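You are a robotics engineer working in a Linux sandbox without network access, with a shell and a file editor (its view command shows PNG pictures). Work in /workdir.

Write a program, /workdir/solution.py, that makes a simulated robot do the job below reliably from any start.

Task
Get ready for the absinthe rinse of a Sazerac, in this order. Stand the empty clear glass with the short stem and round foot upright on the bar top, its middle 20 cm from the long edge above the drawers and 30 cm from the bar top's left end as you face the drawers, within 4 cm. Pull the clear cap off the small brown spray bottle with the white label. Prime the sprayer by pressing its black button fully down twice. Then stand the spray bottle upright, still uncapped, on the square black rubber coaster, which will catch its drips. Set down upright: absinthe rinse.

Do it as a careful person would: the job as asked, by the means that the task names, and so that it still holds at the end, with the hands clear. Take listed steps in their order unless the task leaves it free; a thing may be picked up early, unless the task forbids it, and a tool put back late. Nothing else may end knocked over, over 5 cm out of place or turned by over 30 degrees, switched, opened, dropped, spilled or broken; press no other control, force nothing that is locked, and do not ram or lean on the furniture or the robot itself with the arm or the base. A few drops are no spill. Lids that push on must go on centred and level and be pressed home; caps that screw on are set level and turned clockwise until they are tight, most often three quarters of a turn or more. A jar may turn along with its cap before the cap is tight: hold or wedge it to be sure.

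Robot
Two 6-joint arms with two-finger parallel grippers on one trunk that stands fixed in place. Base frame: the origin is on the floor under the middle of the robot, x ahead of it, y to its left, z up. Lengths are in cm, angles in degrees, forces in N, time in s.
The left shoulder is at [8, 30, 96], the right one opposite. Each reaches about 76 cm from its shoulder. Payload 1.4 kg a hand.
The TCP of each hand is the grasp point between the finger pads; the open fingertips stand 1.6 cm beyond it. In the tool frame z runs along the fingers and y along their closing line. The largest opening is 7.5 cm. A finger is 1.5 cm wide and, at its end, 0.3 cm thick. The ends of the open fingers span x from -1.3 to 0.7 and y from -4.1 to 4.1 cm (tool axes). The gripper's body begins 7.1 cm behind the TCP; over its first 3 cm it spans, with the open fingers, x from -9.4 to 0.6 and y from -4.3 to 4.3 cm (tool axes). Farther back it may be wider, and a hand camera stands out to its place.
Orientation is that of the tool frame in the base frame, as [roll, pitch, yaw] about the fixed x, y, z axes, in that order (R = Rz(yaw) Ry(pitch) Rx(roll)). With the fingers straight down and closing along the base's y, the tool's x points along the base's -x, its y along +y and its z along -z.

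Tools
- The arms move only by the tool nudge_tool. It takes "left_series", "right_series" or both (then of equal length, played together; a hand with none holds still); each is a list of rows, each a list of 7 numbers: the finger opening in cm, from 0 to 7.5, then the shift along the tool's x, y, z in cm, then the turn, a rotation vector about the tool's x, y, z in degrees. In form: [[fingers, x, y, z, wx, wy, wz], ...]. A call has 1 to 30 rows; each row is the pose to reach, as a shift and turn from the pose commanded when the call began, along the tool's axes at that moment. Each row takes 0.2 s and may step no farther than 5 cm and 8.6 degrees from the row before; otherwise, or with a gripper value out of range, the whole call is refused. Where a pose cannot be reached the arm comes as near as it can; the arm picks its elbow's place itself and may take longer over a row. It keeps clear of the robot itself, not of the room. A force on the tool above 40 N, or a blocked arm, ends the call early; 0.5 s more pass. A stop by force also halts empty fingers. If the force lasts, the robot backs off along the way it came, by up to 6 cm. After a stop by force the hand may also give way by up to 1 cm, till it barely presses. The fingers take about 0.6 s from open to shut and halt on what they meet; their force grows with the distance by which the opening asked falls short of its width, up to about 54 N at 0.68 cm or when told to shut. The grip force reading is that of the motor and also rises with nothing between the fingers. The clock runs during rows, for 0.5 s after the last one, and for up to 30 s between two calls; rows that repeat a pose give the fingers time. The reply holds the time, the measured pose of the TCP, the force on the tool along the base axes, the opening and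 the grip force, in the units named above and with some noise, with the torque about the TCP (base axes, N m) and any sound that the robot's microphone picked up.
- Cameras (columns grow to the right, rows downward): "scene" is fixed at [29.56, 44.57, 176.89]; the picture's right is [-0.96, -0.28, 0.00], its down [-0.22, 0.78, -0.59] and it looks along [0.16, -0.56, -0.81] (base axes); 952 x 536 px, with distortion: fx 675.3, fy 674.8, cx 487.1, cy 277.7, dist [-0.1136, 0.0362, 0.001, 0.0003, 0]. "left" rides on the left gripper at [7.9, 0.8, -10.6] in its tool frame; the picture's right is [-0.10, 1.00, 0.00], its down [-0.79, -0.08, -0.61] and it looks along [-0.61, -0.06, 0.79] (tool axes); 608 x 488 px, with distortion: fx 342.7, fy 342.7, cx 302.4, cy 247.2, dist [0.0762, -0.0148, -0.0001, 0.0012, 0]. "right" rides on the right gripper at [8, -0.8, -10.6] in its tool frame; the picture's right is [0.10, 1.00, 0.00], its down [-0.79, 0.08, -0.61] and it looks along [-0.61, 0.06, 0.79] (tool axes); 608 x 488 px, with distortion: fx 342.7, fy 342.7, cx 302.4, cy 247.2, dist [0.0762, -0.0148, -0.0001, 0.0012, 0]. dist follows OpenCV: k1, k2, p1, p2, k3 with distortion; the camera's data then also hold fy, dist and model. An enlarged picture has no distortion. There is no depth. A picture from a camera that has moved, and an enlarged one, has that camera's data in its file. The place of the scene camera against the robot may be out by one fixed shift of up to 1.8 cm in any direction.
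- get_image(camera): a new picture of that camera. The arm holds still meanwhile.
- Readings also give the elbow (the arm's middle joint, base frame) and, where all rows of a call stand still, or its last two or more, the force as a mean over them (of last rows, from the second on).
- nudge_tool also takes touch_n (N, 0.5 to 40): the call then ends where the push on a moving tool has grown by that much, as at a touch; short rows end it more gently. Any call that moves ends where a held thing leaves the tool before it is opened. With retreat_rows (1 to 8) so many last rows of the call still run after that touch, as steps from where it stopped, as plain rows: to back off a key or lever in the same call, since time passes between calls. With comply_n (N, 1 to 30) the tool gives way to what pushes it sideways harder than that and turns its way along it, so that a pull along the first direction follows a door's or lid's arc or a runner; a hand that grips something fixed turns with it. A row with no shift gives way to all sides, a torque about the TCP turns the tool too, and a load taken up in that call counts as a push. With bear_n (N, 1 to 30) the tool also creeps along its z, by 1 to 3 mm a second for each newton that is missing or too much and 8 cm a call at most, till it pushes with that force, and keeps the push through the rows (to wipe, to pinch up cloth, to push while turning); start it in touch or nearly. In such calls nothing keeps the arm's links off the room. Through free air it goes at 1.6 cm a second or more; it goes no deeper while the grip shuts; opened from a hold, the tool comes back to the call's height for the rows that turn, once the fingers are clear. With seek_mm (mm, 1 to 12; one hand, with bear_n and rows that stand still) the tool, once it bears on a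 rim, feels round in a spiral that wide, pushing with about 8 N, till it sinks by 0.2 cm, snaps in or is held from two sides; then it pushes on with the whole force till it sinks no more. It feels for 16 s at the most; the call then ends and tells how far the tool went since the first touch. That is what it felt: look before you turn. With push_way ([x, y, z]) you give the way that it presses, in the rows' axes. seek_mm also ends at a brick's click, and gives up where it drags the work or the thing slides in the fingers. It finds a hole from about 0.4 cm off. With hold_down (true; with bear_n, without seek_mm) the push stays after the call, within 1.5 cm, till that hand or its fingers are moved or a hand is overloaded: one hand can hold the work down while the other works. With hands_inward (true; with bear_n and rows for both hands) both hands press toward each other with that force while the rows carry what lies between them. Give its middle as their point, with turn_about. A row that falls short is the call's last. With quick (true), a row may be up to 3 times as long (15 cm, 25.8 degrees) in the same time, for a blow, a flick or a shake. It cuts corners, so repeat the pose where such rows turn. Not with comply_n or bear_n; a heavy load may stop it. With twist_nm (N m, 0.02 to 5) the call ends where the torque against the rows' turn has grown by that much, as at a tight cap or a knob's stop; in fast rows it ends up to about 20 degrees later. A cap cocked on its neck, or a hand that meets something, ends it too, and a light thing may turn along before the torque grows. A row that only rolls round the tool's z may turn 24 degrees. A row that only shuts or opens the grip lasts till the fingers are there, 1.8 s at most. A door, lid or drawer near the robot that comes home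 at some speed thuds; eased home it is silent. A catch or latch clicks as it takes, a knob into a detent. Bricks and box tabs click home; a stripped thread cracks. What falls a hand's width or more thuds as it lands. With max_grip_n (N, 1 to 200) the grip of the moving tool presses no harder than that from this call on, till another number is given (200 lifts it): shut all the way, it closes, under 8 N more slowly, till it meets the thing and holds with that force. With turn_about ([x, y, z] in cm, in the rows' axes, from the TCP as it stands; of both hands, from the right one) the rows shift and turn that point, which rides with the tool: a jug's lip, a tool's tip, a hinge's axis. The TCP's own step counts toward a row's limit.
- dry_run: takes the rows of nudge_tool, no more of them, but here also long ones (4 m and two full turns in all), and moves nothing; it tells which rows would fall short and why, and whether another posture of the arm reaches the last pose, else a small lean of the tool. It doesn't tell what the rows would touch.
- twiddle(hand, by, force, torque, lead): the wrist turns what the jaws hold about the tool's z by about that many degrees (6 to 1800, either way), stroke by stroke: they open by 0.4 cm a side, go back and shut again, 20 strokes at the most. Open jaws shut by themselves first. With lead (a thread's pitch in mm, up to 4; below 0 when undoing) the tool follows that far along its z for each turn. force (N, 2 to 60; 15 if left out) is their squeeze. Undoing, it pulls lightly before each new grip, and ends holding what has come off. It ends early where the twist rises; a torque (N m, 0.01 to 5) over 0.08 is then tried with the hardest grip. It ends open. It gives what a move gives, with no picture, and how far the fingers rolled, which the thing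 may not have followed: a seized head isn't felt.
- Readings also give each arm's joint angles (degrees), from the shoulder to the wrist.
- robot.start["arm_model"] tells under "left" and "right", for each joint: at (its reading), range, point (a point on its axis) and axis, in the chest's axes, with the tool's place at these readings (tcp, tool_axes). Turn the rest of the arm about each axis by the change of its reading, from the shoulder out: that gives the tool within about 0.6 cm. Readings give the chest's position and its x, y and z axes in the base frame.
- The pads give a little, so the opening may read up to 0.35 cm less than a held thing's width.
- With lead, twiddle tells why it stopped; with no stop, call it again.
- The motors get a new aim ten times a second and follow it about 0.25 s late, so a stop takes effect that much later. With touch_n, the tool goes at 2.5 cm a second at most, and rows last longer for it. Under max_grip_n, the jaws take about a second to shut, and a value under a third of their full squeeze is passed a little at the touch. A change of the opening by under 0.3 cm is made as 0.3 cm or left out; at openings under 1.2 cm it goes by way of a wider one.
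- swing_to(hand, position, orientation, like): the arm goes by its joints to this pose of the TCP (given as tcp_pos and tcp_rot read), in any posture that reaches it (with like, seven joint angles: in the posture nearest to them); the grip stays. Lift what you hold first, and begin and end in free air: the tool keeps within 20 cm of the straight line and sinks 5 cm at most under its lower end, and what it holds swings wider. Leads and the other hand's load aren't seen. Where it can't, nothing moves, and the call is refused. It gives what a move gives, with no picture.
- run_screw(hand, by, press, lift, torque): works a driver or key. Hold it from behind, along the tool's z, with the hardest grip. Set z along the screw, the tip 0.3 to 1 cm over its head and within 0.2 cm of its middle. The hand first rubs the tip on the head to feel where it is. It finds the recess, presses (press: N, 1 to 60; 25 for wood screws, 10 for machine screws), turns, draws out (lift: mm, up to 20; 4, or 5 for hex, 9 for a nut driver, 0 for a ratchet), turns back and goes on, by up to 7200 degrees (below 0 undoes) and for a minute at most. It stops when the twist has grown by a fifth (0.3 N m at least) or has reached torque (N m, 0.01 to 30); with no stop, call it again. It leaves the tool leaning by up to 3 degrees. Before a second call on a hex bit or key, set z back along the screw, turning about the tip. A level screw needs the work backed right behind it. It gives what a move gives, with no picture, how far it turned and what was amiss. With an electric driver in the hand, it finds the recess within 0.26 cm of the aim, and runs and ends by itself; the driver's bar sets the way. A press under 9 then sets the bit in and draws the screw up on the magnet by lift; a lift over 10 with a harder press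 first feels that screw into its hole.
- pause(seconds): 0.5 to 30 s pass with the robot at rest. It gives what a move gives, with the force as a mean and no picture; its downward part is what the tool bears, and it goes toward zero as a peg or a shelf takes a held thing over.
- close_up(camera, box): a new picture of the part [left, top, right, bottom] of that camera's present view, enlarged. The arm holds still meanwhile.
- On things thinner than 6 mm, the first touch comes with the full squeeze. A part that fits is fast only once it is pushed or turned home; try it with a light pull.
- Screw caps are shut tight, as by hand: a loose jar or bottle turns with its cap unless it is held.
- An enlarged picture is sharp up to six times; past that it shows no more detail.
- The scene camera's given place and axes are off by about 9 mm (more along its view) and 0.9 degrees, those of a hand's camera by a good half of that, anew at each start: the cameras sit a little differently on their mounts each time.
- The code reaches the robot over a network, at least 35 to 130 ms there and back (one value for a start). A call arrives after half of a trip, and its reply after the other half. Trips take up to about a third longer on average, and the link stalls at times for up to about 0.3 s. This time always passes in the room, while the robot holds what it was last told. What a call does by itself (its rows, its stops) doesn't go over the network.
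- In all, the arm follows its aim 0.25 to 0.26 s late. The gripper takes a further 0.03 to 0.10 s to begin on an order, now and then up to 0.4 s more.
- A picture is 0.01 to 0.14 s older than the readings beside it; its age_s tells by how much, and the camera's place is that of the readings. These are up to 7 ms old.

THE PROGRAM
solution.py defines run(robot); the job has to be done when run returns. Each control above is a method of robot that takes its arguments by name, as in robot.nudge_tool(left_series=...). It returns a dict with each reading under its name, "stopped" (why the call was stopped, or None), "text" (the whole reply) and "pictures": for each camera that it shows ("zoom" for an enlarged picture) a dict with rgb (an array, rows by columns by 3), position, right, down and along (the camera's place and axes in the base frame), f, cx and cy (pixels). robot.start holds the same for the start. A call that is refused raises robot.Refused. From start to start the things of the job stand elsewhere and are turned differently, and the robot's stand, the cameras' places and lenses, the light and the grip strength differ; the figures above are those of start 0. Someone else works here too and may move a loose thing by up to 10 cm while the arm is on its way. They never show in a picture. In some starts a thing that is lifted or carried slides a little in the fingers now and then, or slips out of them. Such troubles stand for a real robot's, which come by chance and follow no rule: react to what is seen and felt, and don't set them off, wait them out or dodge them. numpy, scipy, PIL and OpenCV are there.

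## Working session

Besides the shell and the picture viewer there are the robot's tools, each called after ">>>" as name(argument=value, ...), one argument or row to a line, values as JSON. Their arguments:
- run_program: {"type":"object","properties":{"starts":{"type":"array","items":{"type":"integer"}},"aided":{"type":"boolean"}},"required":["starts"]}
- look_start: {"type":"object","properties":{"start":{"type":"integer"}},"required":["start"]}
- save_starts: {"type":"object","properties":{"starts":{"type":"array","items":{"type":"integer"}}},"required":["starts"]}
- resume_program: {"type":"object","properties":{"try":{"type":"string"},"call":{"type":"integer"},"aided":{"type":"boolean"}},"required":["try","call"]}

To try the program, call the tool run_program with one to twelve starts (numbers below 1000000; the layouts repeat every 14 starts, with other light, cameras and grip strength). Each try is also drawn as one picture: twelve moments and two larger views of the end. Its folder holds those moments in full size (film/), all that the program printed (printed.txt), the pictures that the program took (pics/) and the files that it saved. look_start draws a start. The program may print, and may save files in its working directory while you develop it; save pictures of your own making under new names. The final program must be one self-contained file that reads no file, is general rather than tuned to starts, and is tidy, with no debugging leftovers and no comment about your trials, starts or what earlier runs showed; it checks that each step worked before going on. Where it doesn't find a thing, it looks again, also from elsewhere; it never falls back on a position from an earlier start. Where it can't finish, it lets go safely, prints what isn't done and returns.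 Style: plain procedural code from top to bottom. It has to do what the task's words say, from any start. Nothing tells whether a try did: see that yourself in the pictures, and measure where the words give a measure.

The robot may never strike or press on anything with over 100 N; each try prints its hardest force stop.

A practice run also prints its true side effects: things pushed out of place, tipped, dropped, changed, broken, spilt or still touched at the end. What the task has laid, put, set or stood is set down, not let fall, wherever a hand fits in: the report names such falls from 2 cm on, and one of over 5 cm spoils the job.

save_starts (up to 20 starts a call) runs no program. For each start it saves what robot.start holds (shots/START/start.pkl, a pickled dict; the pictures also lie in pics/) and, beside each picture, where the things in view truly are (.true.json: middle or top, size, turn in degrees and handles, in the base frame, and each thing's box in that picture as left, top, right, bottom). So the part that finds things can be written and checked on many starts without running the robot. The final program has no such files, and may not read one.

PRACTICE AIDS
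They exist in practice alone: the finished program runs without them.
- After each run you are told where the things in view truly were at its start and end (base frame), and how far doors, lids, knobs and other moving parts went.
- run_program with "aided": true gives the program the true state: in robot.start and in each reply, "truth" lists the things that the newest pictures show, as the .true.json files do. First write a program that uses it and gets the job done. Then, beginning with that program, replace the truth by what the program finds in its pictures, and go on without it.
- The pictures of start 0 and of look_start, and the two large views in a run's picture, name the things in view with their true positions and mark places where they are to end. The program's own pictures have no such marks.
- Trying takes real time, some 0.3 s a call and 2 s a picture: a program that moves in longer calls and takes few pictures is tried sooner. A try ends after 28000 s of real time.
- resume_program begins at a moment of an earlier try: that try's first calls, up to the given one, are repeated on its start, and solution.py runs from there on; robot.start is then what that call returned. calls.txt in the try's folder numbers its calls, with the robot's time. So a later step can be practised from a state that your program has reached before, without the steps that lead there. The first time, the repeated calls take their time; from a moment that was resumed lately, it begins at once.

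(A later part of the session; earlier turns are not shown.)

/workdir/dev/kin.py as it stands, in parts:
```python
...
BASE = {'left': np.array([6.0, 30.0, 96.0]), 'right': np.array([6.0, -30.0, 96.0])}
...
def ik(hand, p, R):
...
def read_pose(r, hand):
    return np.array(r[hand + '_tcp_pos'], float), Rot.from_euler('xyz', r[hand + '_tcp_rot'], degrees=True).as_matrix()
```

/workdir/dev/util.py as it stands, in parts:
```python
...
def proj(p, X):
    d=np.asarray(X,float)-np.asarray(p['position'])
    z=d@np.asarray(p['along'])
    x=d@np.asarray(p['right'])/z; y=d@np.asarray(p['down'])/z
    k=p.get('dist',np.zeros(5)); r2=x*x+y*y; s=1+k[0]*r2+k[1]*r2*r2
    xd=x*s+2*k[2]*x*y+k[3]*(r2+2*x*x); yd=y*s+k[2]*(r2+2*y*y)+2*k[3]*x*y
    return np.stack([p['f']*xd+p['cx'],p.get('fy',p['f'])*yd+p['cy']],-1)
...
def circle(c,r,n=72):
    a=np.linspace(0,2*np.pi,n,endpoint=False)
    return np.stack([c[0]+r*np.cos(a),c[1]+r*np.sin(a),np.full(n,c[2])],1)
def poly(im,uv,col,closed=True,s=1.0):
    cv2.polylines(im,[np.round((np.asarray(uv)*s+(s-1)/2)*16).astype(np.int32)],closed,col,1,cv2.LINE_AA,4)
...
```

View /workdir/pics/z.png

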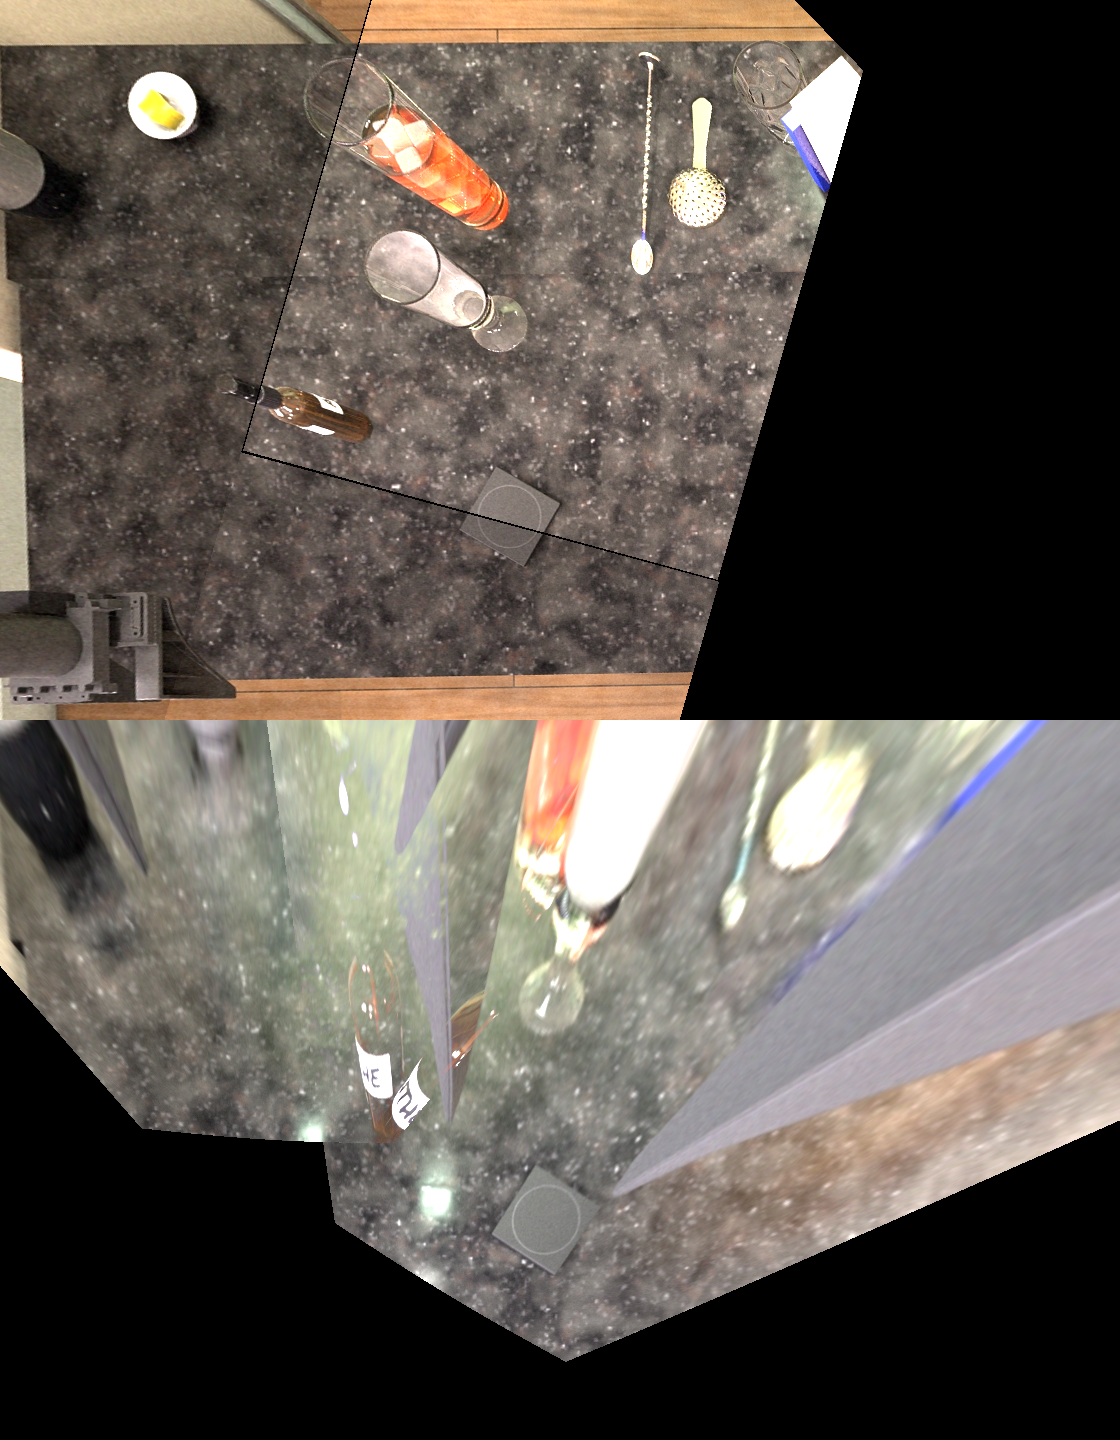

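```bash
cd /workdir && cat > dev/reg.py <<'EOF'
import sys; sys.path.insert(0,'/workdir/dev')
from util import *
from kin import *
from scipy.optimize import least_squares
BAR_Z=93.0
RES=10; X0,X1,Y0,Y1=20,125,-100,85
def cam_R(p): return np.stack([p['right'],p['down'],p['along']],1)
def orthon(R):
    u,_,v=np.linalg.svd(R); return u@v
def Kof(p): return np.array([[p['f'],0,p['cx']],[0,p.get('fy',p['f']),p['cy']],[0,0,1]])
def undist(p):
    if 'dist' in p: return cv2.undistort(p['rgb'],Kof(p),np.asarray(p['dist'],float))
    return p['rgb']
def Hmap(K,R,c,res=RES):
    # map pixel (col=y,row=x) -> image
    A=np.array([[0,1/res,X0-c[0]],[1/res,0,Y0-c[1]],[0,0,BAR_Z-c[2]]])
    return K@R.T@A
def loggray(rgb): return np.log(cv2.cvtColor(rgb,cv2.COLOR_RGB2GRAY).astype(np.float32)+15)
def make_map(zooms):
    size=(int((Y1-Y0)*RES),int((X1-X0)*RES))
    m=np.zeros(size[::-1],np.float32); ok=np.zeros(size[::-1],bool)
    for z in zooms:
        H=Hmap(Kof(z),cam_R(z),z['position'])
        g=loggray(z['rgb'])
        a=cv2.warpPerspective(g,H,size,flags=cv2.INTER_LINEAR|cv2.WARP_INVERSE_MAP,borderMode=cv2.BORDER_REPLICATE)
        v=cv2.warpPerspective(np.ones_like(g),H,size,flags=cv2.INTER_NEAREST|cv2.WARP_INVERSE_MAP)>0
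        m[v]=a[v]; ok|=v
    ok=cv2.morphologyEx(ok.astype(np.uint8),cv2.MORPH_CLOSE,np.ones((5,5)))>0
    m=np.where(m>0,m,cv2.dilate(m,np.ones((5,5))))
    m[~ok]=np.median(m[ok])
    return m,ok
def band(g,s0,s1):
    d=cv2.GaussianBlur(g,(0,0),s0)-cv2.GaussianBlur(g,(0,0),s1)
    return d/np.sqrt(cv2.GaussianBlur(d*d,(0,0),2*s1)+1e-4)
def render(m,H,shape,sy=3):
    S=np.array([[1,0,0],[0,sy,(sy-1)/2],[0,0,1]])
    a=cv2.warpPerspective(m,S@H,(shape[1],shape[0]*sy),flags=cv2.INTER_LINEAR,borderMode=cv2.BORDER_REPLICATE)
    return cv2.resize(a,shape[::-1],interpolation=cv2.INTER_AREA)
def match(img,K,R,c,m,ok,rad,half=(24,16),step=24,s=(1.2,6),far=70):
    H=Hmap(K,R,c); Hi=np.linalg.inv(H)
    h,w=img.shape
    T=np.array([[1,0,rad],[0,1,rad],[0,0,1.]])
    ren=band(render(m,T@H,(h+2*rad,w+2*rad)),*s); a=band(img,*s)
    out=[]
    for v in range(half[1]+4,h-half[1],step):
        for u in range(half[0]+4,w-half[0]-4,step):
            d=R@np.linalg.solve(K,[u,v,1])
            if d[2]>-0.08 or (BAR_Z-c[2])/d[2]*np.linalg.norm(d)>far: continue
            t=a[v-half[1]:v+half[1],u-half[0]:u+half[0]]
            sc=cv2.matchTemplate(ren[v-half[1]:v+half[1]+2*rad,u-half[0]:u+half[0]+2*rad],t,cv2.TM_CCOEFF_NORMED)
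            _,best,_,(i,j)=cv2.minMaxLoc(sc)
            if best<0.35 or not(0<i<2*rad and 0<j<2*rad): continue
            di=0.5*(sc[j,i-1]-sc[j,i+1])/(sc[j,i-1]-2*best+sc[j,i+1]-1e-9); dj=0.5*(sc[j-1,i]-sc[j+1,i])/(sc[j-1,i]-2*best+sc[j+1,i]-1e-9)
            q=Hi@[u+i+di-rad,v+j+dj-rad,1]; q=q[:2]/q[2]
            if 0<=q[1]<ok.shape[0]-1 and 0<=q[0]<ok.shape[1]-1 and ok[int(q[1]),int(q[0])]:
                out.append([u,v,X0+q[1]/RES,Y0+q[0]/RES,best])
    return np.array(out).reshape(-1,5)
def pin(K,R,c,P):
    d=(P-c)@R; return d[:,:2]/d[:,2:]*[K[0,0],K[1,1]]+K[:2,2]
def fit(M,K,R,c,tol):
    if len(M)<8: return None
    Hh,inl=cv2.findHomography(M[:,2:4],M[:,:2],cv2.RANSAC,tol,maxIters=3000)
    if Hh is None: return None
    inl=inl.ravel()>0
    P=np.c_[M[:,2:4],np.full(len(M),BAR_Z)]
    def res(x): return np.r_[(pin(K,Rot.from_rotvec(x[:3]).as_matrix()@R,c+x[3:],P[inl])-M[inl,:2]).ravel(),x[:3]*5,x[3:]*0.2]
    x=least_squares(res,np.zeros(6),loss='soft_l1').x
    R2,c2=Rot.from_rotvec(x[:3]).as_matrix()@R,c+x[3:]
    e=np.linalg.norm(pin(K,R2,c2,P)-M[:,:2],axis=1)
    return R2,c2,e<tol,e
if __name__=='__main__':
  import time
  for run in sys.argv[1:]:
    D=pickle.load(open(run+'/log.pkl','rb'))
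    m,ok=make_map(D['zooms'])
    out=[]
    for hand in ('left','right'):
      dR=np.eye(3); dc=np.zeros(3)
      for i,L in enumerate(D['log']):
        if L['hand']!=hand: continue
        t0=time.time()
        p=L['pic']; K=Kof(p); R0=orthon(cam_R(p)); c0=p['position']; img=loggray(undist(p))
        R,c=R0@dR,c0+dc; ns=[]
        for rad,tol,s,half in ((70,5,(2,10),(32,24)),(20,3,(1.5,8),(24,16)),(8,1.5,(1.2,6),(24,16)),(5,1.5,(1.2,6),(24,16))):
            M=match(img,K,R,c,m,ok,rad,s=s,half=half); f=fit(M,K,R,c,tol)
            if f is None: break
            R,c,inl,e=f; ns.append(int(inl.sum()))
        good=f is not None and ns[-1]>=20
        if good:
            dR=R0.T@R; dc=c-c0
            out.append(dict(i=i,hand=hand,M=M[inl],K=K,R=R,c=c,R0=R0,c0=c0,reply=L['reply']))
            Rt=read_pose(L['reply'],hand)[1]
            print(hand,i,ns,'rms %.2f'%np.sqrt((e[inl]**2).mean()),'dc',np.round(dc,1),'dR tool',np.round(Rt.T@Rot.from_matrix(R@R0.T).as_rotvec(degrees=True),1),'%.1fs'%(time.time()-t0))
        else: print(hand,i,ns,'fail')
    pickle.dump(out,open(run+'/reg.pkl','wb'))
EOF
python3 dev/reg.py runs/003_start2 runs/003_start16
```

```text
left 0 [215, 236, 200, 199] rms 0.81 dc [-1.   2.5  1.1] dR tool [-1.2  3.5 -2.6] 0.5s
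left 1 [218, 230, 186, 187] rms 0.79 dc [-0.7  2.7  1. ] dR tool [-1.3  3.4 -2.5] 0.4s
left 2 [193, 185, 166, 167] rms 0.72 dc [-0.7  1.9  1. ] dR tool [-1.5  3.7 -2.4] 0.4s
left 3 [142, 132, 124, 124] rms 0.60 dc [-1.   1.1  0.8] dR tool [-1.8  3.7 -2.2] 0.4s
left 4 [80, 89, 93, 93] rms 0.49 dc [-1.   1.   0.8] dR tool [-2.   3.8 -1.9] 0.3s
left 5 [107, 120, 122, 121] rms 0.59 dc [-0.5  1.9  1.1] dR tool [-1.5  3.8 -1.8] 0.3s
left 6 [187, 176, 158, 159] rms 0.77 dc [-1.   1.9  0.8] dR tool [ 0.2  3.8 -3. ] 0.4s
left 7 [163, 163, 152, 153] rms 0.67 dc [-0.2  2.3  0.7] dR tool [-2.8  2.3 -1.4] 0.4s
left 8 [230, 247, 193, 193] rms 0.87 dc [-0.5  2.8  0.6] dR tool [-1.3  3.4 -2.3] 0.5s
left 9 [124, 126, 121, 124] rms 0.73 dc [-0.1  2.9  0.5] dR tool [-1.7  3.5 -2.3] 0.3s
left 10 [86, 102, 102, 102] rms 0.69 dc [0.1 3.2 0.4] dR tool [-1.5  3.5 -2. ] 0.3s
left 11 [80, 96, 97, 96] rms 0.61 dc [0.3 3.2 0.2] dR tool [-1.6  3.6 -2. ] 0.3s
left 12 [88, 98, 98, 97] rms 0.59 dc [0.4 3.3 0.1] dR tool [-1.7  3.6 -2.1] 0.3s
left 13 [43, 59, 58, 60] rms 0.71 dc [ 0.1  3.3 -0.3] dR tool [-1.9  4.1 -1.9] 0.2s
left 14 [68, 93, 90, 91] rms 0.73 dc [-0.2  2.9  0.1] dR tool [-1.8  3.5 -2.1] 0.3s
left 15 [53, 77, 71, 73] rms 0.78 dc [-1.   2.8  0.3] dR tool [-0.   2.7 -4.3] 0.3s
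left 16 [116, 136, 131, 131] rms 0.75 dc [-0.5  3.   0.4] dR tool [-1.6  3.6 -2.3] 0.4s
left 17 [191, 201, 182, 179] rms 0.83 dc [-0.7  2.9  0.8] dR tool [-1.4  3.4 -2.4] 0.5s
left 18 [233, 240, 205, 205] rms 0.81 dc [-1.   2.5  1. ] dR tool [-1.3  3.4 -2.6] 0.6s
right 19 [74, 81, 79, 79] rms 0.27 dc [-1.4 -0.5  0.2] dR tool [ 0.5 -0.8 -0.9] 0.5s
right 20 [88, 87, 88, 88] rms 0.32 dc [-1.1 -0.3  0.3] dR tool [ 0.3 -0.6 -0.7] 0.5s
right 21 [205, 209, 203, 203] rms 0.59 dc [-1.2  0.4  0.2] dR tool [ 0.6 -0.9 -0.8] 0.5s
right 22 [173, 165, 157, 158] rms 0.65 dc [-1.5  1.   0.1] dR tool [ 0.8 -0.9 -0.8] 0.4s
right 23 [95, 110, 112, 111] rms 0.48 dc [-1.3  1.5  0.1] dR tool [ 0.4 -0.8 -0.7] 0.3s
right 24 [133, 132, 132, 133] rms 0.58 dc [-0.8  0.9  0.3] dR tool [ 0.2 -0.7 -0.5] 0.3s
right 25 [191, 202, 202, 202] rms 0.51 dc [-0.7  0.6  0.2] dR tool [ 0.9 -0.2 -1. ] 0.4s
right 26 [125, 132, 127, 128] rms 0.48 dc [-1.3  0.5  0.4] dR tool [-0.2 -0.8 -0.5] 0.4s
right 27 [45, 47, 47, 47] rms 0.21 dc [-0.9 -0.2 -0.1] dR tool [ 0.4 -0.7 -0.7] 0.5s
right 28 [57, 50, 46, 47] rms 0.43 dc [-0.3 -0.1  0.1] dR tool [ 0.2 -0.4 -0.3] 0.4s
right 29 [33, 36, 33, 35] rms 0.61 dc [-0.   0.1  0.1] dR tool [ 0.1 -0.4  0.1] 0.3s
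right 30 [24, 29, 30, 28] rms 0.65 dc [ 0.2  0.3 -0.1] dR tool [ 0.2 -0.3 -0. ] 0.3s
right 31 [20, 23, 24, 24] rms 0.49 dc [ 0.4  0.3 -0.1] dR tool [ 0.1 -0.2  0. ] 0.3s
right 32 [3, 4] fail
right 33 [20, 19, 20, 20] rms 0.63 dc [-0.2  0.1  0. ] dR tool [ 0.1 -0.3 -0.3] 0.3s
right 34 [40, 42, 42, 41] rms 0.38 dc [ 0.   0.1 -0.1] dR tool [ 0.2  0.1 -0.4] 0.3s
right 35 [38, 37, 34, 34] rms 0.51 dc [-0.5 -0.3  0. ] dR tool [-0.1 -0.2 -0. ] 0.4s
right 36 [58, 53, 53, 53] rms 0.22 dc [-1.  -0.4  0.1] dR tool [ 0.2 -0.6 -0.5] 0.4s
right 37 [78, 78, 76, 76] rms 0.28 dc [-1.4 -0.5  0.2] dR tool [ 0.5 -0.7 -0.9] 0.5s
left 0 [226, 241, 229, 229] rms 0.77 dc [ 0.3 -3.6  0.4] dR tool [-0.8  2.1 -2.1] 0.5s
left 1 [207, 219, 214, 214] rms 0.75 dc [ 0.  -3.5  0.3] dR tool [-0.7  2.1 -2.1] 0.5s
left 2 [172, 182, 180, 179] rms 0.50 dc [-0.1 -2.9  0.5] dR tool [-1.   2.3 -2. ] 0.5s
left 3 [149, 149, 149, 148] rms 0.49 dc [ 0.  -2.4  0.3] dR tool [-1.3  2.4 -1.9] 0.4s
left 4 [93, 114, 121, 124] rms 0.44 dc [-0.2 -2.2  0. ] dR tool [-1.2  2.5 -1.7] 0.4s
left 5 [82, 106, 107, 109] rms 0.46 dc [-0.7 -2.9  0.1] dR tool [-0.8  2.5 -1.8] 0.4s
left 6 [159, 164, 169, 169] rms 0.52 dc [-0.3 -2.8  0.3] dR tool [ 0.6  2.6 -2.6] 0.4s
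left 7 [155, 165, 166, 164] rms 0.58 dc [ 0.  -3.   0.1] dR tool [-2.   1.2 -1.2] 0.4s
left 8 [223, 239, 221, 220] rms 0.84 dc [ 0.1 -3.8  0.3] dR tool [-0.7  2.2 -1.9] 0.5s
left 9 [122, 133, 136, 136] rms 0.43 dc [-0.4 -3.7 -0.1] dR tool [-0.7  2.3 -2.2] 0.4s
left 10 [77, 94, 97, 95] rms 0.51 dc [-0.6 -3.7 -0.3] dR tool [-0.7  2.5 -2.3] 0.3s
left 11 [76, 97, 98, 98] rms 0.44 dc [-0.7 -3.8 -0.5] dR tool [-0.8  2.6 -2.3] 0.3s
left 12 [77, 91, 93, 93] rms 0.47 dc [-0.7 -3.8 -0.5] dR tool [-0.8  2.6 -2.4] 0.3s
left 13 [34, 69, 70, 69] rms 0.51 dc [-1.5 -3.8 -1.1] dR tool [-0.9  3.4 -2.2] 0.3s
left 14 [50, 88, 92, 93] rms 0.45 dc [-0.4 -3.8 -0.3] dR tool [-0.8  2.5 -2.3] 0.3s
left 15 [71, 93, 94, 94] rms 0.48 dc [-0.7 -3.5 -0.3] dR tool [ 0.6  1.5 -4.3] 0.3s
left 16 [112, 133, 136, 136] rms 0.66 dc [-0.3 -3.6 -0.1] dR tool [-0.8  2.4 -2.3] 0.4s
left 17 [167, 187, 189, 188] rms 0.74 dc [-0.1 -3.6  0.2] dR tool [-0.7  2.2 -2.2] 0.5s
left 18 [235, 241, 224, 224] rms 0.76 dc [ 0.4 -3.6  0.4] dR tool [-0.7  2.2 -2.1] 0.6s
right 19 [188, 205, 201, 201] rms 0.56 dc [-0.7 -2.6  0. ] dR tool [ 0.7 -0.8 -0.3] 0.5s
right 20 [128, 150, 156, 156] rms 0.54 dc [-0.8 -2.5  0. ] dR tool [ 0.6 -0.7 -0.4] 0.5s
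right 21 [176, 179, 174, 173] rms 0.58 dc [-0.8 -2.8 -0.2] dR tool [ 1.  -0.8 -0.4] 0.4s
right 22 [151, 150, 149, 151] rms 0.60 dc [-0.7 -3.  -0.5] dR tool [ 1.2 -0.8 -0.5] 0.4s
right 23 [100, 113, 117, 118] rms 0.50 dc [-0.7 -2.9 -0.8] dR tool [ 1.  -0.7 -0.5] 0.3s
right 24 [83, 90, 89, 89] rms 0.36 dc [-1.  -2.5 -0.4] dR tool [ 0.6 -0.7 -0.5] 0.3s
right 25 [175, 175, 171, 171] rms 0.43 dc [-0.7 -2.8 -0.2] dR tool [ 1.1 -0.1 -0.7] 0.4s
right 26 [107, 121, 130, 130] rms 0.50 dc [-0.9 -2.4 -0.2] dR tool [ 0.3 -1.  -0.2] 0.4s
right 27 [162, 183, 184, 184] rms 0.44 dc [-0.8 -2.3  0.1] dR tool [ 0.6 -0.7 -0.5] 0.4s
right 28 [25, 27, 28, 30] rms 0.56 dc [-0.9 -2.1 -0.3] dR tool [ 0.3 -0.6 -0.4] 0.3s
right 29 [] fail
right 30 [] fail
right 31 [] fail
right 32 [] fail
right 33 [29, 39, 41, 41] rms 0.41 dc [-0.8 -2.2 -0.4] dR tool [ 0.2 -0.6 -0.1] 0.3s
right 34 [52, 65, 69, 69] rms 0.46 dc [-0.5 -2.6 -0.4] dR tool [ 0.3  0.2 -0.4] 0.3s
right 35 [65, 78, 78, 78] rms 0.39 dc [-0.8 -2.4 -0.2] dR tool [ 0.3 -0.4 -0.1] 0.3s
right 36 [114, 132, 135, 136] rms 0.49 dc [-0.8 -2.5 -0. ] dR tool [ 0.5 -0.6 -0.2] 0.4s
right 37 [190, 205, 205, 205] rms 0.53 dc [-0.7 -2.6  0. ] dR tool [ 0.8 -0.8 -0.2] 0.5s
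```

```bash
cd /workdir && cat >> dev/kin.py <<'EOF'


def fk(hand, q):
    az, q2, q3, q4, side, roll = np.radians(q)
    u, n, up = np.array([np.cos(az), np.sin(az), 0]), np.array([-np.sin(az), np.cos(az), 0]), np.array([0, 0, 1.0])
    along = lambda a: np.sin(a) * u + np.cos(a) * up
    phi = q2 + q3 + q4
    elbow = BASE[hand] + 2.0 * u + 26.4 * along(q2)
    wrist = elbow + 25.23 * along(q2 + q3 - np.radians(13.76))
    w = wrist + 7.39 * along(phi)
    z = np.cos(side) * along(phi) + np.sin(side) * n
    m = along(phi - np.pi / 2)
    x = -np.cos(roll) * m - np.sin(roll) * np.cross(z, m)
    return w + 16.66 * z + 4.35 * x, np.stack([x, np.cross(z, x), z], 1), (elbow, wrist, w, u, n, m)
EOF
cat > dev/ba.py <<'EOF'
import sys; sys.path.insert(0,'/workdir/dev')
from reg import *
np.set_printoptions(suppress=True,linewidth=200,precision=2)
def torques(hand,q):
    p,R,(e,wr,w,u,n,m)=fk(hand,q)
    sh=BASE[hand]+2*u
    masses=[((sh+e)/2,1.4),((e+wr)/2,1.0),((wr+w)/2,0.5),(w,0.35),(w+7*R[:,2],0.7)]
    g=np.array([0,0,-9.81])
    t=lambda pt,ax,k: sum(np.cross((c-pt)/100,g*ms)@ax for c,ms in masses[k:])
    return np.array([0,t(sh,n,0),t(e,n,1),t(wr,n,2),t(w,m,4),0])
for run in sys.argv[1:]:
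    D=pickle.load(open(run+'/log.pkl','rb')); V=pickle.load(open(run+'/reg.pkl','rb'))
    cs=D['zooms'][0]['position']
    for v in V:
        p,R=read_pose(v['reply'],v['hand']); v['q']=ik(v['hand'],p,R)[0]
        p2,R2,_=fk(v['hand'],v['q']); assert np.abs(p2-p).max()<1e-6 and np.abs(R2-R).max()<1e-6
        v['mR']=R.T@v['R0']; v['mc']=R.T@(v['c0']-p); v['tau']=torques(v['hand'],v['q'])
        k=np.random.RandomState(0).permutation(len(v['M']))[:50]; v['Ms']=v['M'][k]
    print(np.array([v['mc'] for v in V]).std(0))
    def plane(x,XY):
        d=(np.c_[XY,np.full(len(XY),BAR_Z)]-cs)@Rot.from_rotvec(x[:3],degrees=True).as_matrix().T
        c=cs+x[3:6]; return c+d*((BAR_Z-c[2])/d[:,2:])
    def pose(x,v):
        o=x[6:18] if v['hand']=='left' else x[18:30]
        dq=o[:6]+x[30:36]*v['tau']
        p,R,_=fk(v['hand'],v['q']+dq)
        return R@Rot.from_rotvec(o[6:9],degrees=True).as_matrix()@v['mR'], p+R@(v['mc']+o[9:12])
    for sag in (1e-4,0.5):
        sig=np.r_[[0.7]*3,[1.5]*3,([2]*6+[0.5]*3+[0.35]*3)*2,[sag]*6]
        def res(x):
            return np.concatenate([(pin(v['K'],*pose(x,v),plane(x,v['Ms'][:,2:4]))-v['Ms'][:,:2]).ravel()/2 for v in V]+[x/sig])
        x=least_squares(res,np.zeros(36),x_scale=sig).x
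        print('sag',sag,'rms px',2*np.sqrt((res(x)[:-36]**2).mean())); print(' scene',x[:6],'\n L',x[6:18],'\n R',x[18:30],'\n k',x[30:])
    for v in V:
        R,c=pose(x,v); P=plane(x,v['M'][:,2:4])
        y=least_squares(lambda y:(pin(v['K'],Rot.from_rotvec(y[:3],degrees=True).as_matrix()@R,c+y[3:],P)-v['M'][:,:2]).ravel(),np.zeros(6))
        Rt=R@v['mR'].T
        print(v['hand'],v['i'],len(P),'rot',Rt.T@y.x[:3],'pos',y.x[3:],'rms %.2f'%np.sqrt((y.fun**2).mean()),'tau',v['tau'][1:5].round(1),'q',v['q'].round(0))
EOF
python3 dev/ba.py runs/003_start2 runs/003_start16 | cut -c1-170 | awk 'NR<=38 || NR>48 && NR<=62'
```

```text
[0.03 0.73 0.03]
sag 0.0001 rms px 1.5374973218720982
 scene [-0.3   0.43  0.26  1.99  2.21 -3.04] 
 L [ 0.58  1.12 -0.81  3.4   1.33 -1.21  0.34  0.03 -0.63 -0.83 -0.    0.54] 
 R [ 1.56  0.41 -0.42  0.02 -1.2   0.21  0.09 -0.42  0.29  0.21 -0.39  0.39] 
 k [ 0.  0. -0.  0. -0.  0.]
sag 0.5 rms px 1.451183539621543
 scene [-0.42  0.43  0.26  1.83  2.49 -3.  ] 
 L [ 0.57 -0.38  1.45  2.26  1.3  -1.33  0.35  0.28 -0.55 -0.74 -0.02  0.68] 
 R [ 1.56 -1.07  1.79 -1.06 -1.05  0.28  0.3  -0.11  0.17  0.23 -0.26  0.55] 
 k [-0.    0.06 -0.2   0.55 -0.24  0.  ]
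left 0 199 rot [ 0.21  0.12 -0.21] pos [ 0.05  0.01 -0.08] rms 0.31 tau [5.9 5.  0.4 0. ] q [ 0.  6. 74. 85. -0.  0.]
left 1 187 rot [ 0.16 -0.08 -0.19] pos [-0.02  0.11 -0.04] rms 0.30 tau [7.7 5.1 0.5 0. ] q [ 0. 18. 60. 80. -0.  0.]
left 2 167 rot [-0.17 -0.04 -0.1 ] pos [-0.04 -0.03 -0.  ] rms 0.30 tau [8.3 5.1 0.6 0. ] q [-25.  22.  56.  78.  -0.  -0.]
left 3 124 rot [-0.43 -0.08  0.1 ] pos [-0.11 -0.16 -0.11] rms 0.22 tau [ 8.8  5.1  0.7 -0. ] q [-45.  26.  48.  76.   0.  -0.]
left 4 93 rot [-0.61 -0.05  0.32] pos [-0.13 -0.21 -0.03] rms 0.28 tau [ 9.2  5.3  1.  -0. ] q [-45.  28.  45.  63.   0.  -0.]
left 5 121 rot [-0.03 -0.2   0.28] pos [-0.21 -0.08  0.14] rms 0.30 tau [10.2  5.2  1.  -0. ] q [-20.  36.  34.  66.   0.   0.]
left 6 159 rot [-0.35 -0.02  0.21] pos [-0.18 -0.14 -0.05] rms 0.33 tau [9.1 5.2 0.6 0.1] q [-17.  27.  51.  75. -17.  29.]
left 7 153 rot [ 0.07  0.07 -0.13] pos [0.05 0.03 0.03] rms 0.27 tau [ 8.8  5.2  0.7 -0.1] q [-23.  26.  51.  75.  17. -29.]
left 8 193 rot [0.27 0.01 0.02] pos [ 0.02 -0.   -0.07] rms 0.29 tau [ 9.   5.4  0.5 -0. ] q [ 5. 26. 63. 71.  0. -0.]
left 9 124 rot [ 0.05 -0.2  -0.13] pos [-0.04 -0.04 -0.01] rms 0.38 tau [10.6  5.6  1.  -0. ] q [ 5. 36. 44. 57.  0.  0.]
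left 10 102 rot [ 0.09 -0.26 -0.03] pos [-0.02  0.02  0.05] rms 0.34 tau [11.2  6.   1.2  0. ] q [ 5. 38. 49. 37. -0.  0.]
left 11 96 rot [-0.   -0.2  -0.05] pos [-0.04 -0.03  0.07] rms 0.34 tau [12.1  6.2  1.2  0. ] q [ 5. 44. 47. 28. -0.  0.]
left 12 97 rot [ 0.02 -0.19 -0.07] pos [-0.01 -0.01  0.12] rms 0.33 tau [12.5  6.3  1.3  0. ] q [ 5. 48. 48. 23. -0.  0.]
left 13 60 rot [-0.31  0.12  0.05] pos [-0.55 -0.09 -0.13] rms 0.37 tau [13.4  6.2  1.3  0. ] q [ 5. 59. 28. 23. -0. -0.]
left 14 91 rot [ 0.04  0.01 -0.08] pos [ 0.16 -0.05 -0.11] rms 0.39 tau [7.8 6.2 1.2 0. ] q [  5.  10. 103.   7.  -0.  -0.]
left 15 73 rot [-0.23 -0.23  0.13] pos [-0.05 -0.03 -0.05] rms 0.39 tau [8.4 5.9 0.9 0.2] q [ 17.  17.  91.  28. -46.  37.]
left 16 131 rot [ 0.01  0.06 -0.24] pos [ 0.1   0.16 -0.15] rms 0.31 tau [6.9 6.1 1.1 0. ] q [ 5.  5. 99. 27. -0.  0.]
left 17 179 rot [ 0.16  0.02 -0.24] pos [ 0.05  0.14 -0.07] rms 0.30 tau [ 7.2  5.6  0.7 -0. ] q [ 5. 11. 76. 63.  0. -0.]
left 18 205 rot [ 0.2   0.15 -0.22] pos [ 0.06  0.04 -0.12] rms 0.34 tau [ 5.9  5.   0.4 -0. ] q [-0.  6. 74. 84.  0. -0.]
right 19 79 rot [-0.26  0.12  0.04] pos [ 0.11 -0.12 -0.03] rms 0.19 tau [ 5.8  5.   0.4 -0. ] q [-0.  6. 74. 85.  0. -0.]
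right 20 88 rot [-0.26  0.15  0.1 ] pos [-0.01 -0.11  0.04] rms 0.23 tau [ 7.6  5.1  0.5 -0. ] q [-0. 18. 60. 81.  0. -0.]
right 21 203 rot [ 0.04 -0.06 -0.02] pos [-0.01 -0.02 -0.01] rms 0.29 tau [ 8.3  5.1  0.6 -0. ] q [25. 22. 55. 78.  0. -0.]
right 22 158 rot [ 0.25 -0.02 -0.07] pos [-0.02  0.07 -0.09] rms 0.30 tau [ 8.8  5.1  0.7 -0. ] q [45. 26. 49. 76.  0.  0.]
right 23 111 rot [ 0.15 -0.07 -0.16] pos [-0.01  0.1  -0.1 ] rms 0.25 tau [ 9.3  5.3  1.  -0. ] q [45. 28. 45. 63.  0.  0.]
right 24 133 rot [-0.04 -0.2  -0.04] pos [-0.18  0.03  0.03] rms 0.29 tau [10.2  5.2  1.   0. ] q [20. 37. 33. 67. -0.  0.]
right 25 202 rot [ 0.22  0.05 -0.15] pos [-0.06  0.13 -0.02] rms 0.26 tau [ 9.1  5.2  0.6 -0.1] q [ 17.  28.  50.  75.  17. -29.]
right 26 128 rot [-0.19  0.12  0.05] pos [-0.05 -0.08  0.1 ] rms 0.31 tau [8.8 5.2 0.7 0.1] q [ 23.  26.  51.  75. -16.  29.]
[0.03 0.74 0.04]
sag 0.0001 rms px 2.201655713793864
 scene [ 0.52 -0.09  0.53  0.82  2.93  1.21] 
 L [ 0.71  1.69 -1.74  3.87  1.32 -1.88  0.46 -1.48 -0.26  0.23  0.31 -0.81] 
 R [ 1.56  0.51 -0.59 -0.03 -1.3   0.22 -0.29 -0.35  0.06  0.63 -0.19 -0.59] 
 k [ 0.  0. -0.  0. -0.  0.]
sag 0.5 rms px 2.1407796414709885
 scene [0.52 0.07 0.52 0.64 3.02 0.73] 
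 L [ 0.58  0.56  1.2   2.62  1.31 -2.05  0.44 -1.2  -0.18  0.29  0.35 -0.91] 
 R [ 1.57 -0.57  2.2  -1.15 -1.13  0.27 -0.1  -0.26  0.01  0.78 -0.1  -0.62] 
 k [ 0.    0.05 -0.3   0.36 -1.21  0.  ]
left 0 229 rot [ 0.24  0.19 -0.1 ] pos [ 0.07  0.11 -0.18] rms 0.42 tau [ 5.9  5.   0.4 -0. ] q [ 0.  6. 74. 85.  0. -0.]
left 1 214 rot [ 0.22  0.11 -0.09] pos [ 0.04  0.16 -0.04] rms 0.37 tau [ 7.7  5.1  0.5 -0. ] q [ 0. 18. 60. 80.  0.  0.]
left 2 179 rot [-0.06  0.    0.02] pos [-0.02  0.03  0.05] rms 0.30 tau [8.3 5.1 0.6 0. ] q [-25.  22.  55.  78.  -0.  -0.]
```

```bash
cd /workdir
python3 -c "
import sys; sys.path.insert(0,'dev')
from reg import *
ims=[]
for run in ['runs/003_start2','runs/003_start16']:
  L=pickle.load(open(run+'/log.pkl','rb'))['log']
  for h in ['left','right']:
    A=np.array([undist(l['pic']) for l in L if l['hand']==h]).astype(np.float32)
    m=A.mean(0)
    p=[l for l in L if l['hand']==h][0]; pic=dict(p['pic']); pic.pop('dist'); t,R=read_pose(p['reply'],h)
    im=cv2.resize(np.clip(m[:,:,::-1]*1.8,0,255).astype(np.uint8),None,fx=1.55,fy=1.55,interpolation=cv2.INTER_CUBIC)
    for sg in (1,-1):
        P=np.array([[0.7,3.75*sg,-5.5],[0.7,3.75*sg,1.6],[-0.6,3.75*sg,1.6],[-4.3,3.75*sg,-2.5]])
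        poly(im,proj(pic,t+P@R.T),(0,255,0),False,1.55)
    ims.append(im[::-1,::-1][:560])
cv2.imwrite('pics/z.png',np.vstack([np.hstack(ims[:2]),np.hstack(ims[2:])]))
"
```

```text
(no output)
```

View /workdir/pics/z.png

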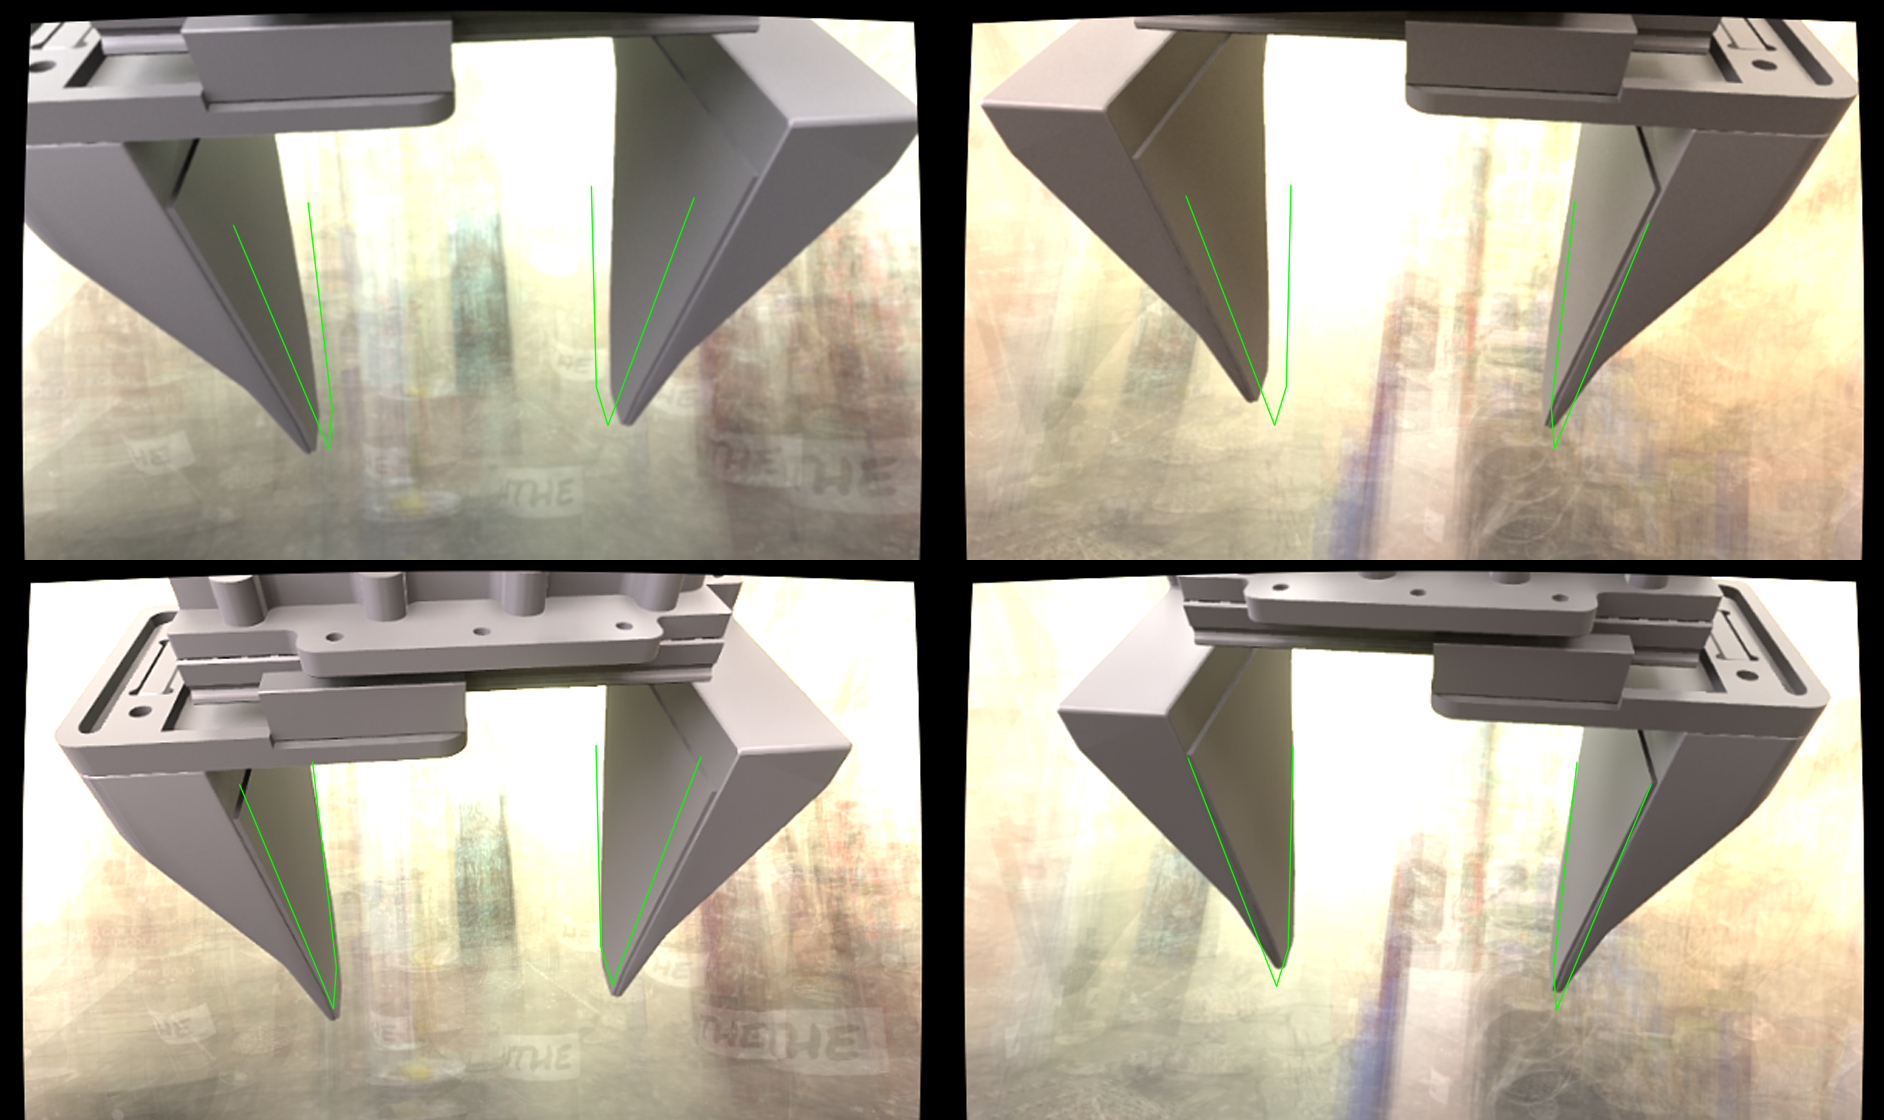

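```bash
cd /workdir && python3 -c "
import sys; sys.path.insert(0,'dev')
from reg import *
np.set_printoptions(suppress=True,linewidth=200,precision=2)
for run in ['runs/003_start2','runs/003_start16']:
  L=pickle.load(open(run+'/log.pkl','rb'))['log']
  for h in ['left','right']:
    prev=None; rows=[]
    for l in L:
        if l['hand']!=h: continue
        qc=ik(h,*l['cmd'])[0]; qm=ik(h,*read_pose(l['reply'],h))[0]
        if prev is not None:
            rows.append((qc-prev,qm-qc))
            if run.endswith('2') and h=='left': print((qc-prev).round(0),(qm-qc))
        prev=qc
    d=np.array([r[0] for r in rows]); e=np.array([r[1] for r in rows])
    print(run,h,'up',np.array([e[d[:,j]>2,j].mean() for j in range(6)]),'sd',np.array([e[d[:,j]>2,j].std() for j in range(6)]),'down',np.array([e[d[:,j]<-2,j].mean() for j in range(6)]),'sd',np.array([e[d[:,j]<-2,j].std() for j in range(6)]))
"
```

```text
[  0.  12. -14.  -5.   0.   0.] [ 0.04 -0.06 -0.17  0.23 -0.09  0.23]
[-25.   5.  -6.  -2.   0.  -0.] [ 0.18 -1.08  1.23 -0.25 -0.16 -0.29]
[-20.   4.  -6.  -2.  -0.   0.] [ 0.04 -0.34 -0.19  0.13  0.03 -0.23]
[  0.   1.  -2. -14.  -0.  -0.] [ 0.11  0.   -1.08  1.48  0.07 -0.07]
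[ 25.  10. -13.   6.   0.  -0.] [-0.3  -0.93  0.84 -0.91  0.1   0.22]
[  4. -11.  18.   8. -17.  30.] [-0.32  0.99 -0.28 -0.24  0.22 -0.14]
[ -7.   0.   0.   0.  34. -59.] [ 0.33 -0.53  0.6  -0.37 -0.33  0.46]
[ 29.  -1.  13.  -5. -17.  30.] [-0.23 -0.02 -0.37  0.09  0.48 -0.5 ]
[ -0.  11. -19. -14.   0.  -0.] [-0.13 -0.36  0.02  0.24  0.05  0.05]
[  0.   2.   5. -20.  -0.   0.] [-0.04 -0.38 -0.69  0.66 -0.01  0.15]
[ 0.  6. -2. -9. -0.  0.] [ 0.02 -0.42  0.24  0.49 -0.16  0.21]
[-0.  4. -1. -5.  0. -0.] [ 0.02 -0.93  1.14  0.09 -0.17  0.2 ]
[  0.  13. -22.   3.   0.   0.] [ 0.08 -2.43  3.9  -2.47 -0.19 -0.08]
[  0. -52.  79. -19.  -0.   0.] [ 0.04  0.71 -0.29  0.08 -0.15 -0.03]
[ 12.   8. -14.  23. -47.  38.] [-0.37 -0.83  0.88 -1.03  0.71 -0.7 ]
[-12. -13.   8.  -2.  47. -38.] [ 0.12  0.55  0.62 -0.27 -0.12  0.28]
[ -0.   7. -23.  35.   0.  -0.] [-0.03 -0.83  0.73 -0.3   0.11 -0.02]
[-5. -6. -1. 22. -0.  0.] [-0.19  0.02  0.4  -0.42  0.13 -0.48]
runs/003_start2 left up [-0.31 -0.82 -0.2  -0.89 -0.22 -0.44] sd [0.05 0.62 0.44 0.76 0.1  0.23] down [0.1  0.56 0.64 0.32 0.47 0.37] sd [0.17 0.36 1.26 0.45 0.2  0.09]
runs/003_start2 right up [-0.31 -0.3  -0.22  0.21 -0.3  -0.48] sd [0.11 0.51 0.81 0.91 0.15 0.01] down [ 0.11  0.8  -0.47  0.61  0.55  0.33] sd [0.15 0.32 1.47 0.65 0.2  0.19]
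runs/003_start16 left up [-0.18 -0.49  0.14 -0.11 -0.41 -0.21] sd [0.08 0.61 0.26 0.49 0.14 0.2 ] down [0.29 0.52 0.25 0.17 0.47 0.3 ] sd [0.09 0.21 0.94 0.41 0.13 0.06]
runs/003_start16 right up [-0.26 -0.27 -0.06 -0.04 -0.39 -0.26] sd [0.08 0.28 0.7  0.27 0.06 0.09] down [0.08 0.62 0.08 0.28 0.54 0.27] sd [0.07 0.24 0.57 0.47 0.04 0.17]
```

```bash
cd /workdir && cat > dev/fing.py <<'EOF'
import sys; sys.path.insert(0,'/workdir/dev')
from reg import *
from scipy.ndimage import map_coordinates
np.set_printoptions(suppress=True,linewidth=200,precision=2)
V=[]
for run in ['runs/003_start2','runs/003_start16']:
  L=pickle.load(open(run+'/log.pkl','rb'))['log']
  for h in ['left','right']:
    m=np.mean([undist(l['pic']) for l in L if l['hand']==h],0).astype(np.float32)
    p=[l for l in L if l['hand']==h][0]; t,R=read_pose(p['reply'],h)
    g=cv2.GaussianBlur(m.mean(2),(0,0),0.7)
    V.append(dict(h=h,m=m,gx=cv2.Sobel(g,cv2.CV_32F,1,0),gy=cv2.Sobel(g,cv2.CV_32F,0,1),K=Kof(p['pic']),R=R.T@orthon(cam_R(p['pic'])),c=R.T@(p['pic']['position']-t)))
    print(h,V[-1]['c'],Rot.from_matrix(V[-1]['R']).as_euler('xyz',degrees=True))
def segs(g,sg):
    s=lambda P: np.array(P)*[1,sg,1]
    return [(s([0.6,3.75,1.6]),s([g[0],3.75,1.6])),(s([g[0],3.75,1.6]),s([-4.3,3.75,g[1]])),(s([0.7,g[2],1.6]),s([0.7,g[3],g[4]])),(s([0.7,g[3],g[4]]),s([0.7,g[5],-3.5]))]
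TS=np.linspace(0.15,0.85,12)
def pts(g,y,v):
    R=Rot.from_rotvec(y[3:],degrees=True).as_matrix()@v['R']; c=v['c']+y[:3]
    out=[];nn=[]
    for sg in (1,-1):
        for a,b in segs(g,sg):
            uv=pin(v['K'],R,c,a+(b-a)*TS[:,None]); d=uv[-1]-uv[0]; d/=np.linalg.norm(d)
            out.append(uv); nn.append(np.tile([-d[1],d[0]],(len(TS),1)))
    return np.vstack(out),np.vstack(nn)
g=np.array([-0.6,-2.5,4.05,4.6,-0.6,6.4]); Y=np.array([[-0.7,0,0.8,0,0,0],[0.2,-0.2,0.8,0,0,0],[0.2,0,-0.3,0,0,0],[0.7,0,-0.2,0,0,0]],float)
for it,rad in enumerate([12,10,8,6,4,3,3,2]):
    obs=[]
    for v,y in zip(V,Y):
        uv,n=pts(g,y,v); s=np.arange(-rad,rad+0.01,0.25)
        q=uv[:,None]+s[None,:,None]*n[:,None]
        e=np.abs(map_coordinates(v['gx'],[q[...,1],q[...,0]],order=1)*n[:,:1]+map_coordinates(v['gy'],[q[...,1],q[...,0]],order=1)*n[:,1:])
        obs.append((uv+s[e.argmax(1)][:,None]*n,n))
    def res(x):
        r=[((pts(x[:6],y,v)[0]-o)*n).sum(1) for v,y,(o,n) in zip(V,x[6:].reshape(-1,6),obs)]
        return np.concatenate(r+[(x[6:].reshape(-1,6)/[.5,.5,.5,.4,.4,.4]).ravel(),[(x[2]-4.05)*5]])
    o=least_squares(res,np.r_[g,Y.ravel()],loss='soft_l1'); g=o.x[:6]; Y=o.x[6:].reshape(-1,6)
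print(g,'\n',Y,np.sqrt(np.mean(o.fun**2)))
ims=[]
for v,y in zip(V,Y):
    im=cv2.resize(np.clip(v['m'][:,:,::-1]*1.8,0,255).astype(np.uint8),None,fx=2.5,fy=2.5,interpolation=cv2.INTER_CUBIC)
    for p in pts(g,y,v)[0]: cv2.circle(im,tuple(np.round((p*2.5+0.75)*16).astype(int)),20,(0,0,255),-1,cv2.LINE_AA,4)
    ims.append(im[440:940,290:1230][::-1,::-1])
cv2.imwrite('pics/z.png',np.vstack([np.hstack(ims[:2]),np.hstack(ims[2:])]))
EOF
python3 dev/fing.py
```

```text
left [  8.01   0.69 -10.7 ] [-37.83  -0.05  95.7 ]
right [  8.    -0.74 -10.65] [-37.86  -0.07  84.51]
left [  7.99   0.76 -10.69] [-37.74   0.08  95.57]
right [  7.97  -0.75 -10.67] [-37.87   0.12  84.34]
[-0.88 -3.58  3.88  4.38 -1.24  5.33] 
 [[-0.95 -0.02  0.99  0.08  0.61  0.1 ]
 [ 0.04 -0.31  0.68  0.3   0.09 -0.02]
 [-0.15  0.1  -0.46  0.2  -0.31 -0.02]
 [ 0.57  0.05 -0.23  0.13 -0.01  0.14]] 0.45932931224718476
```

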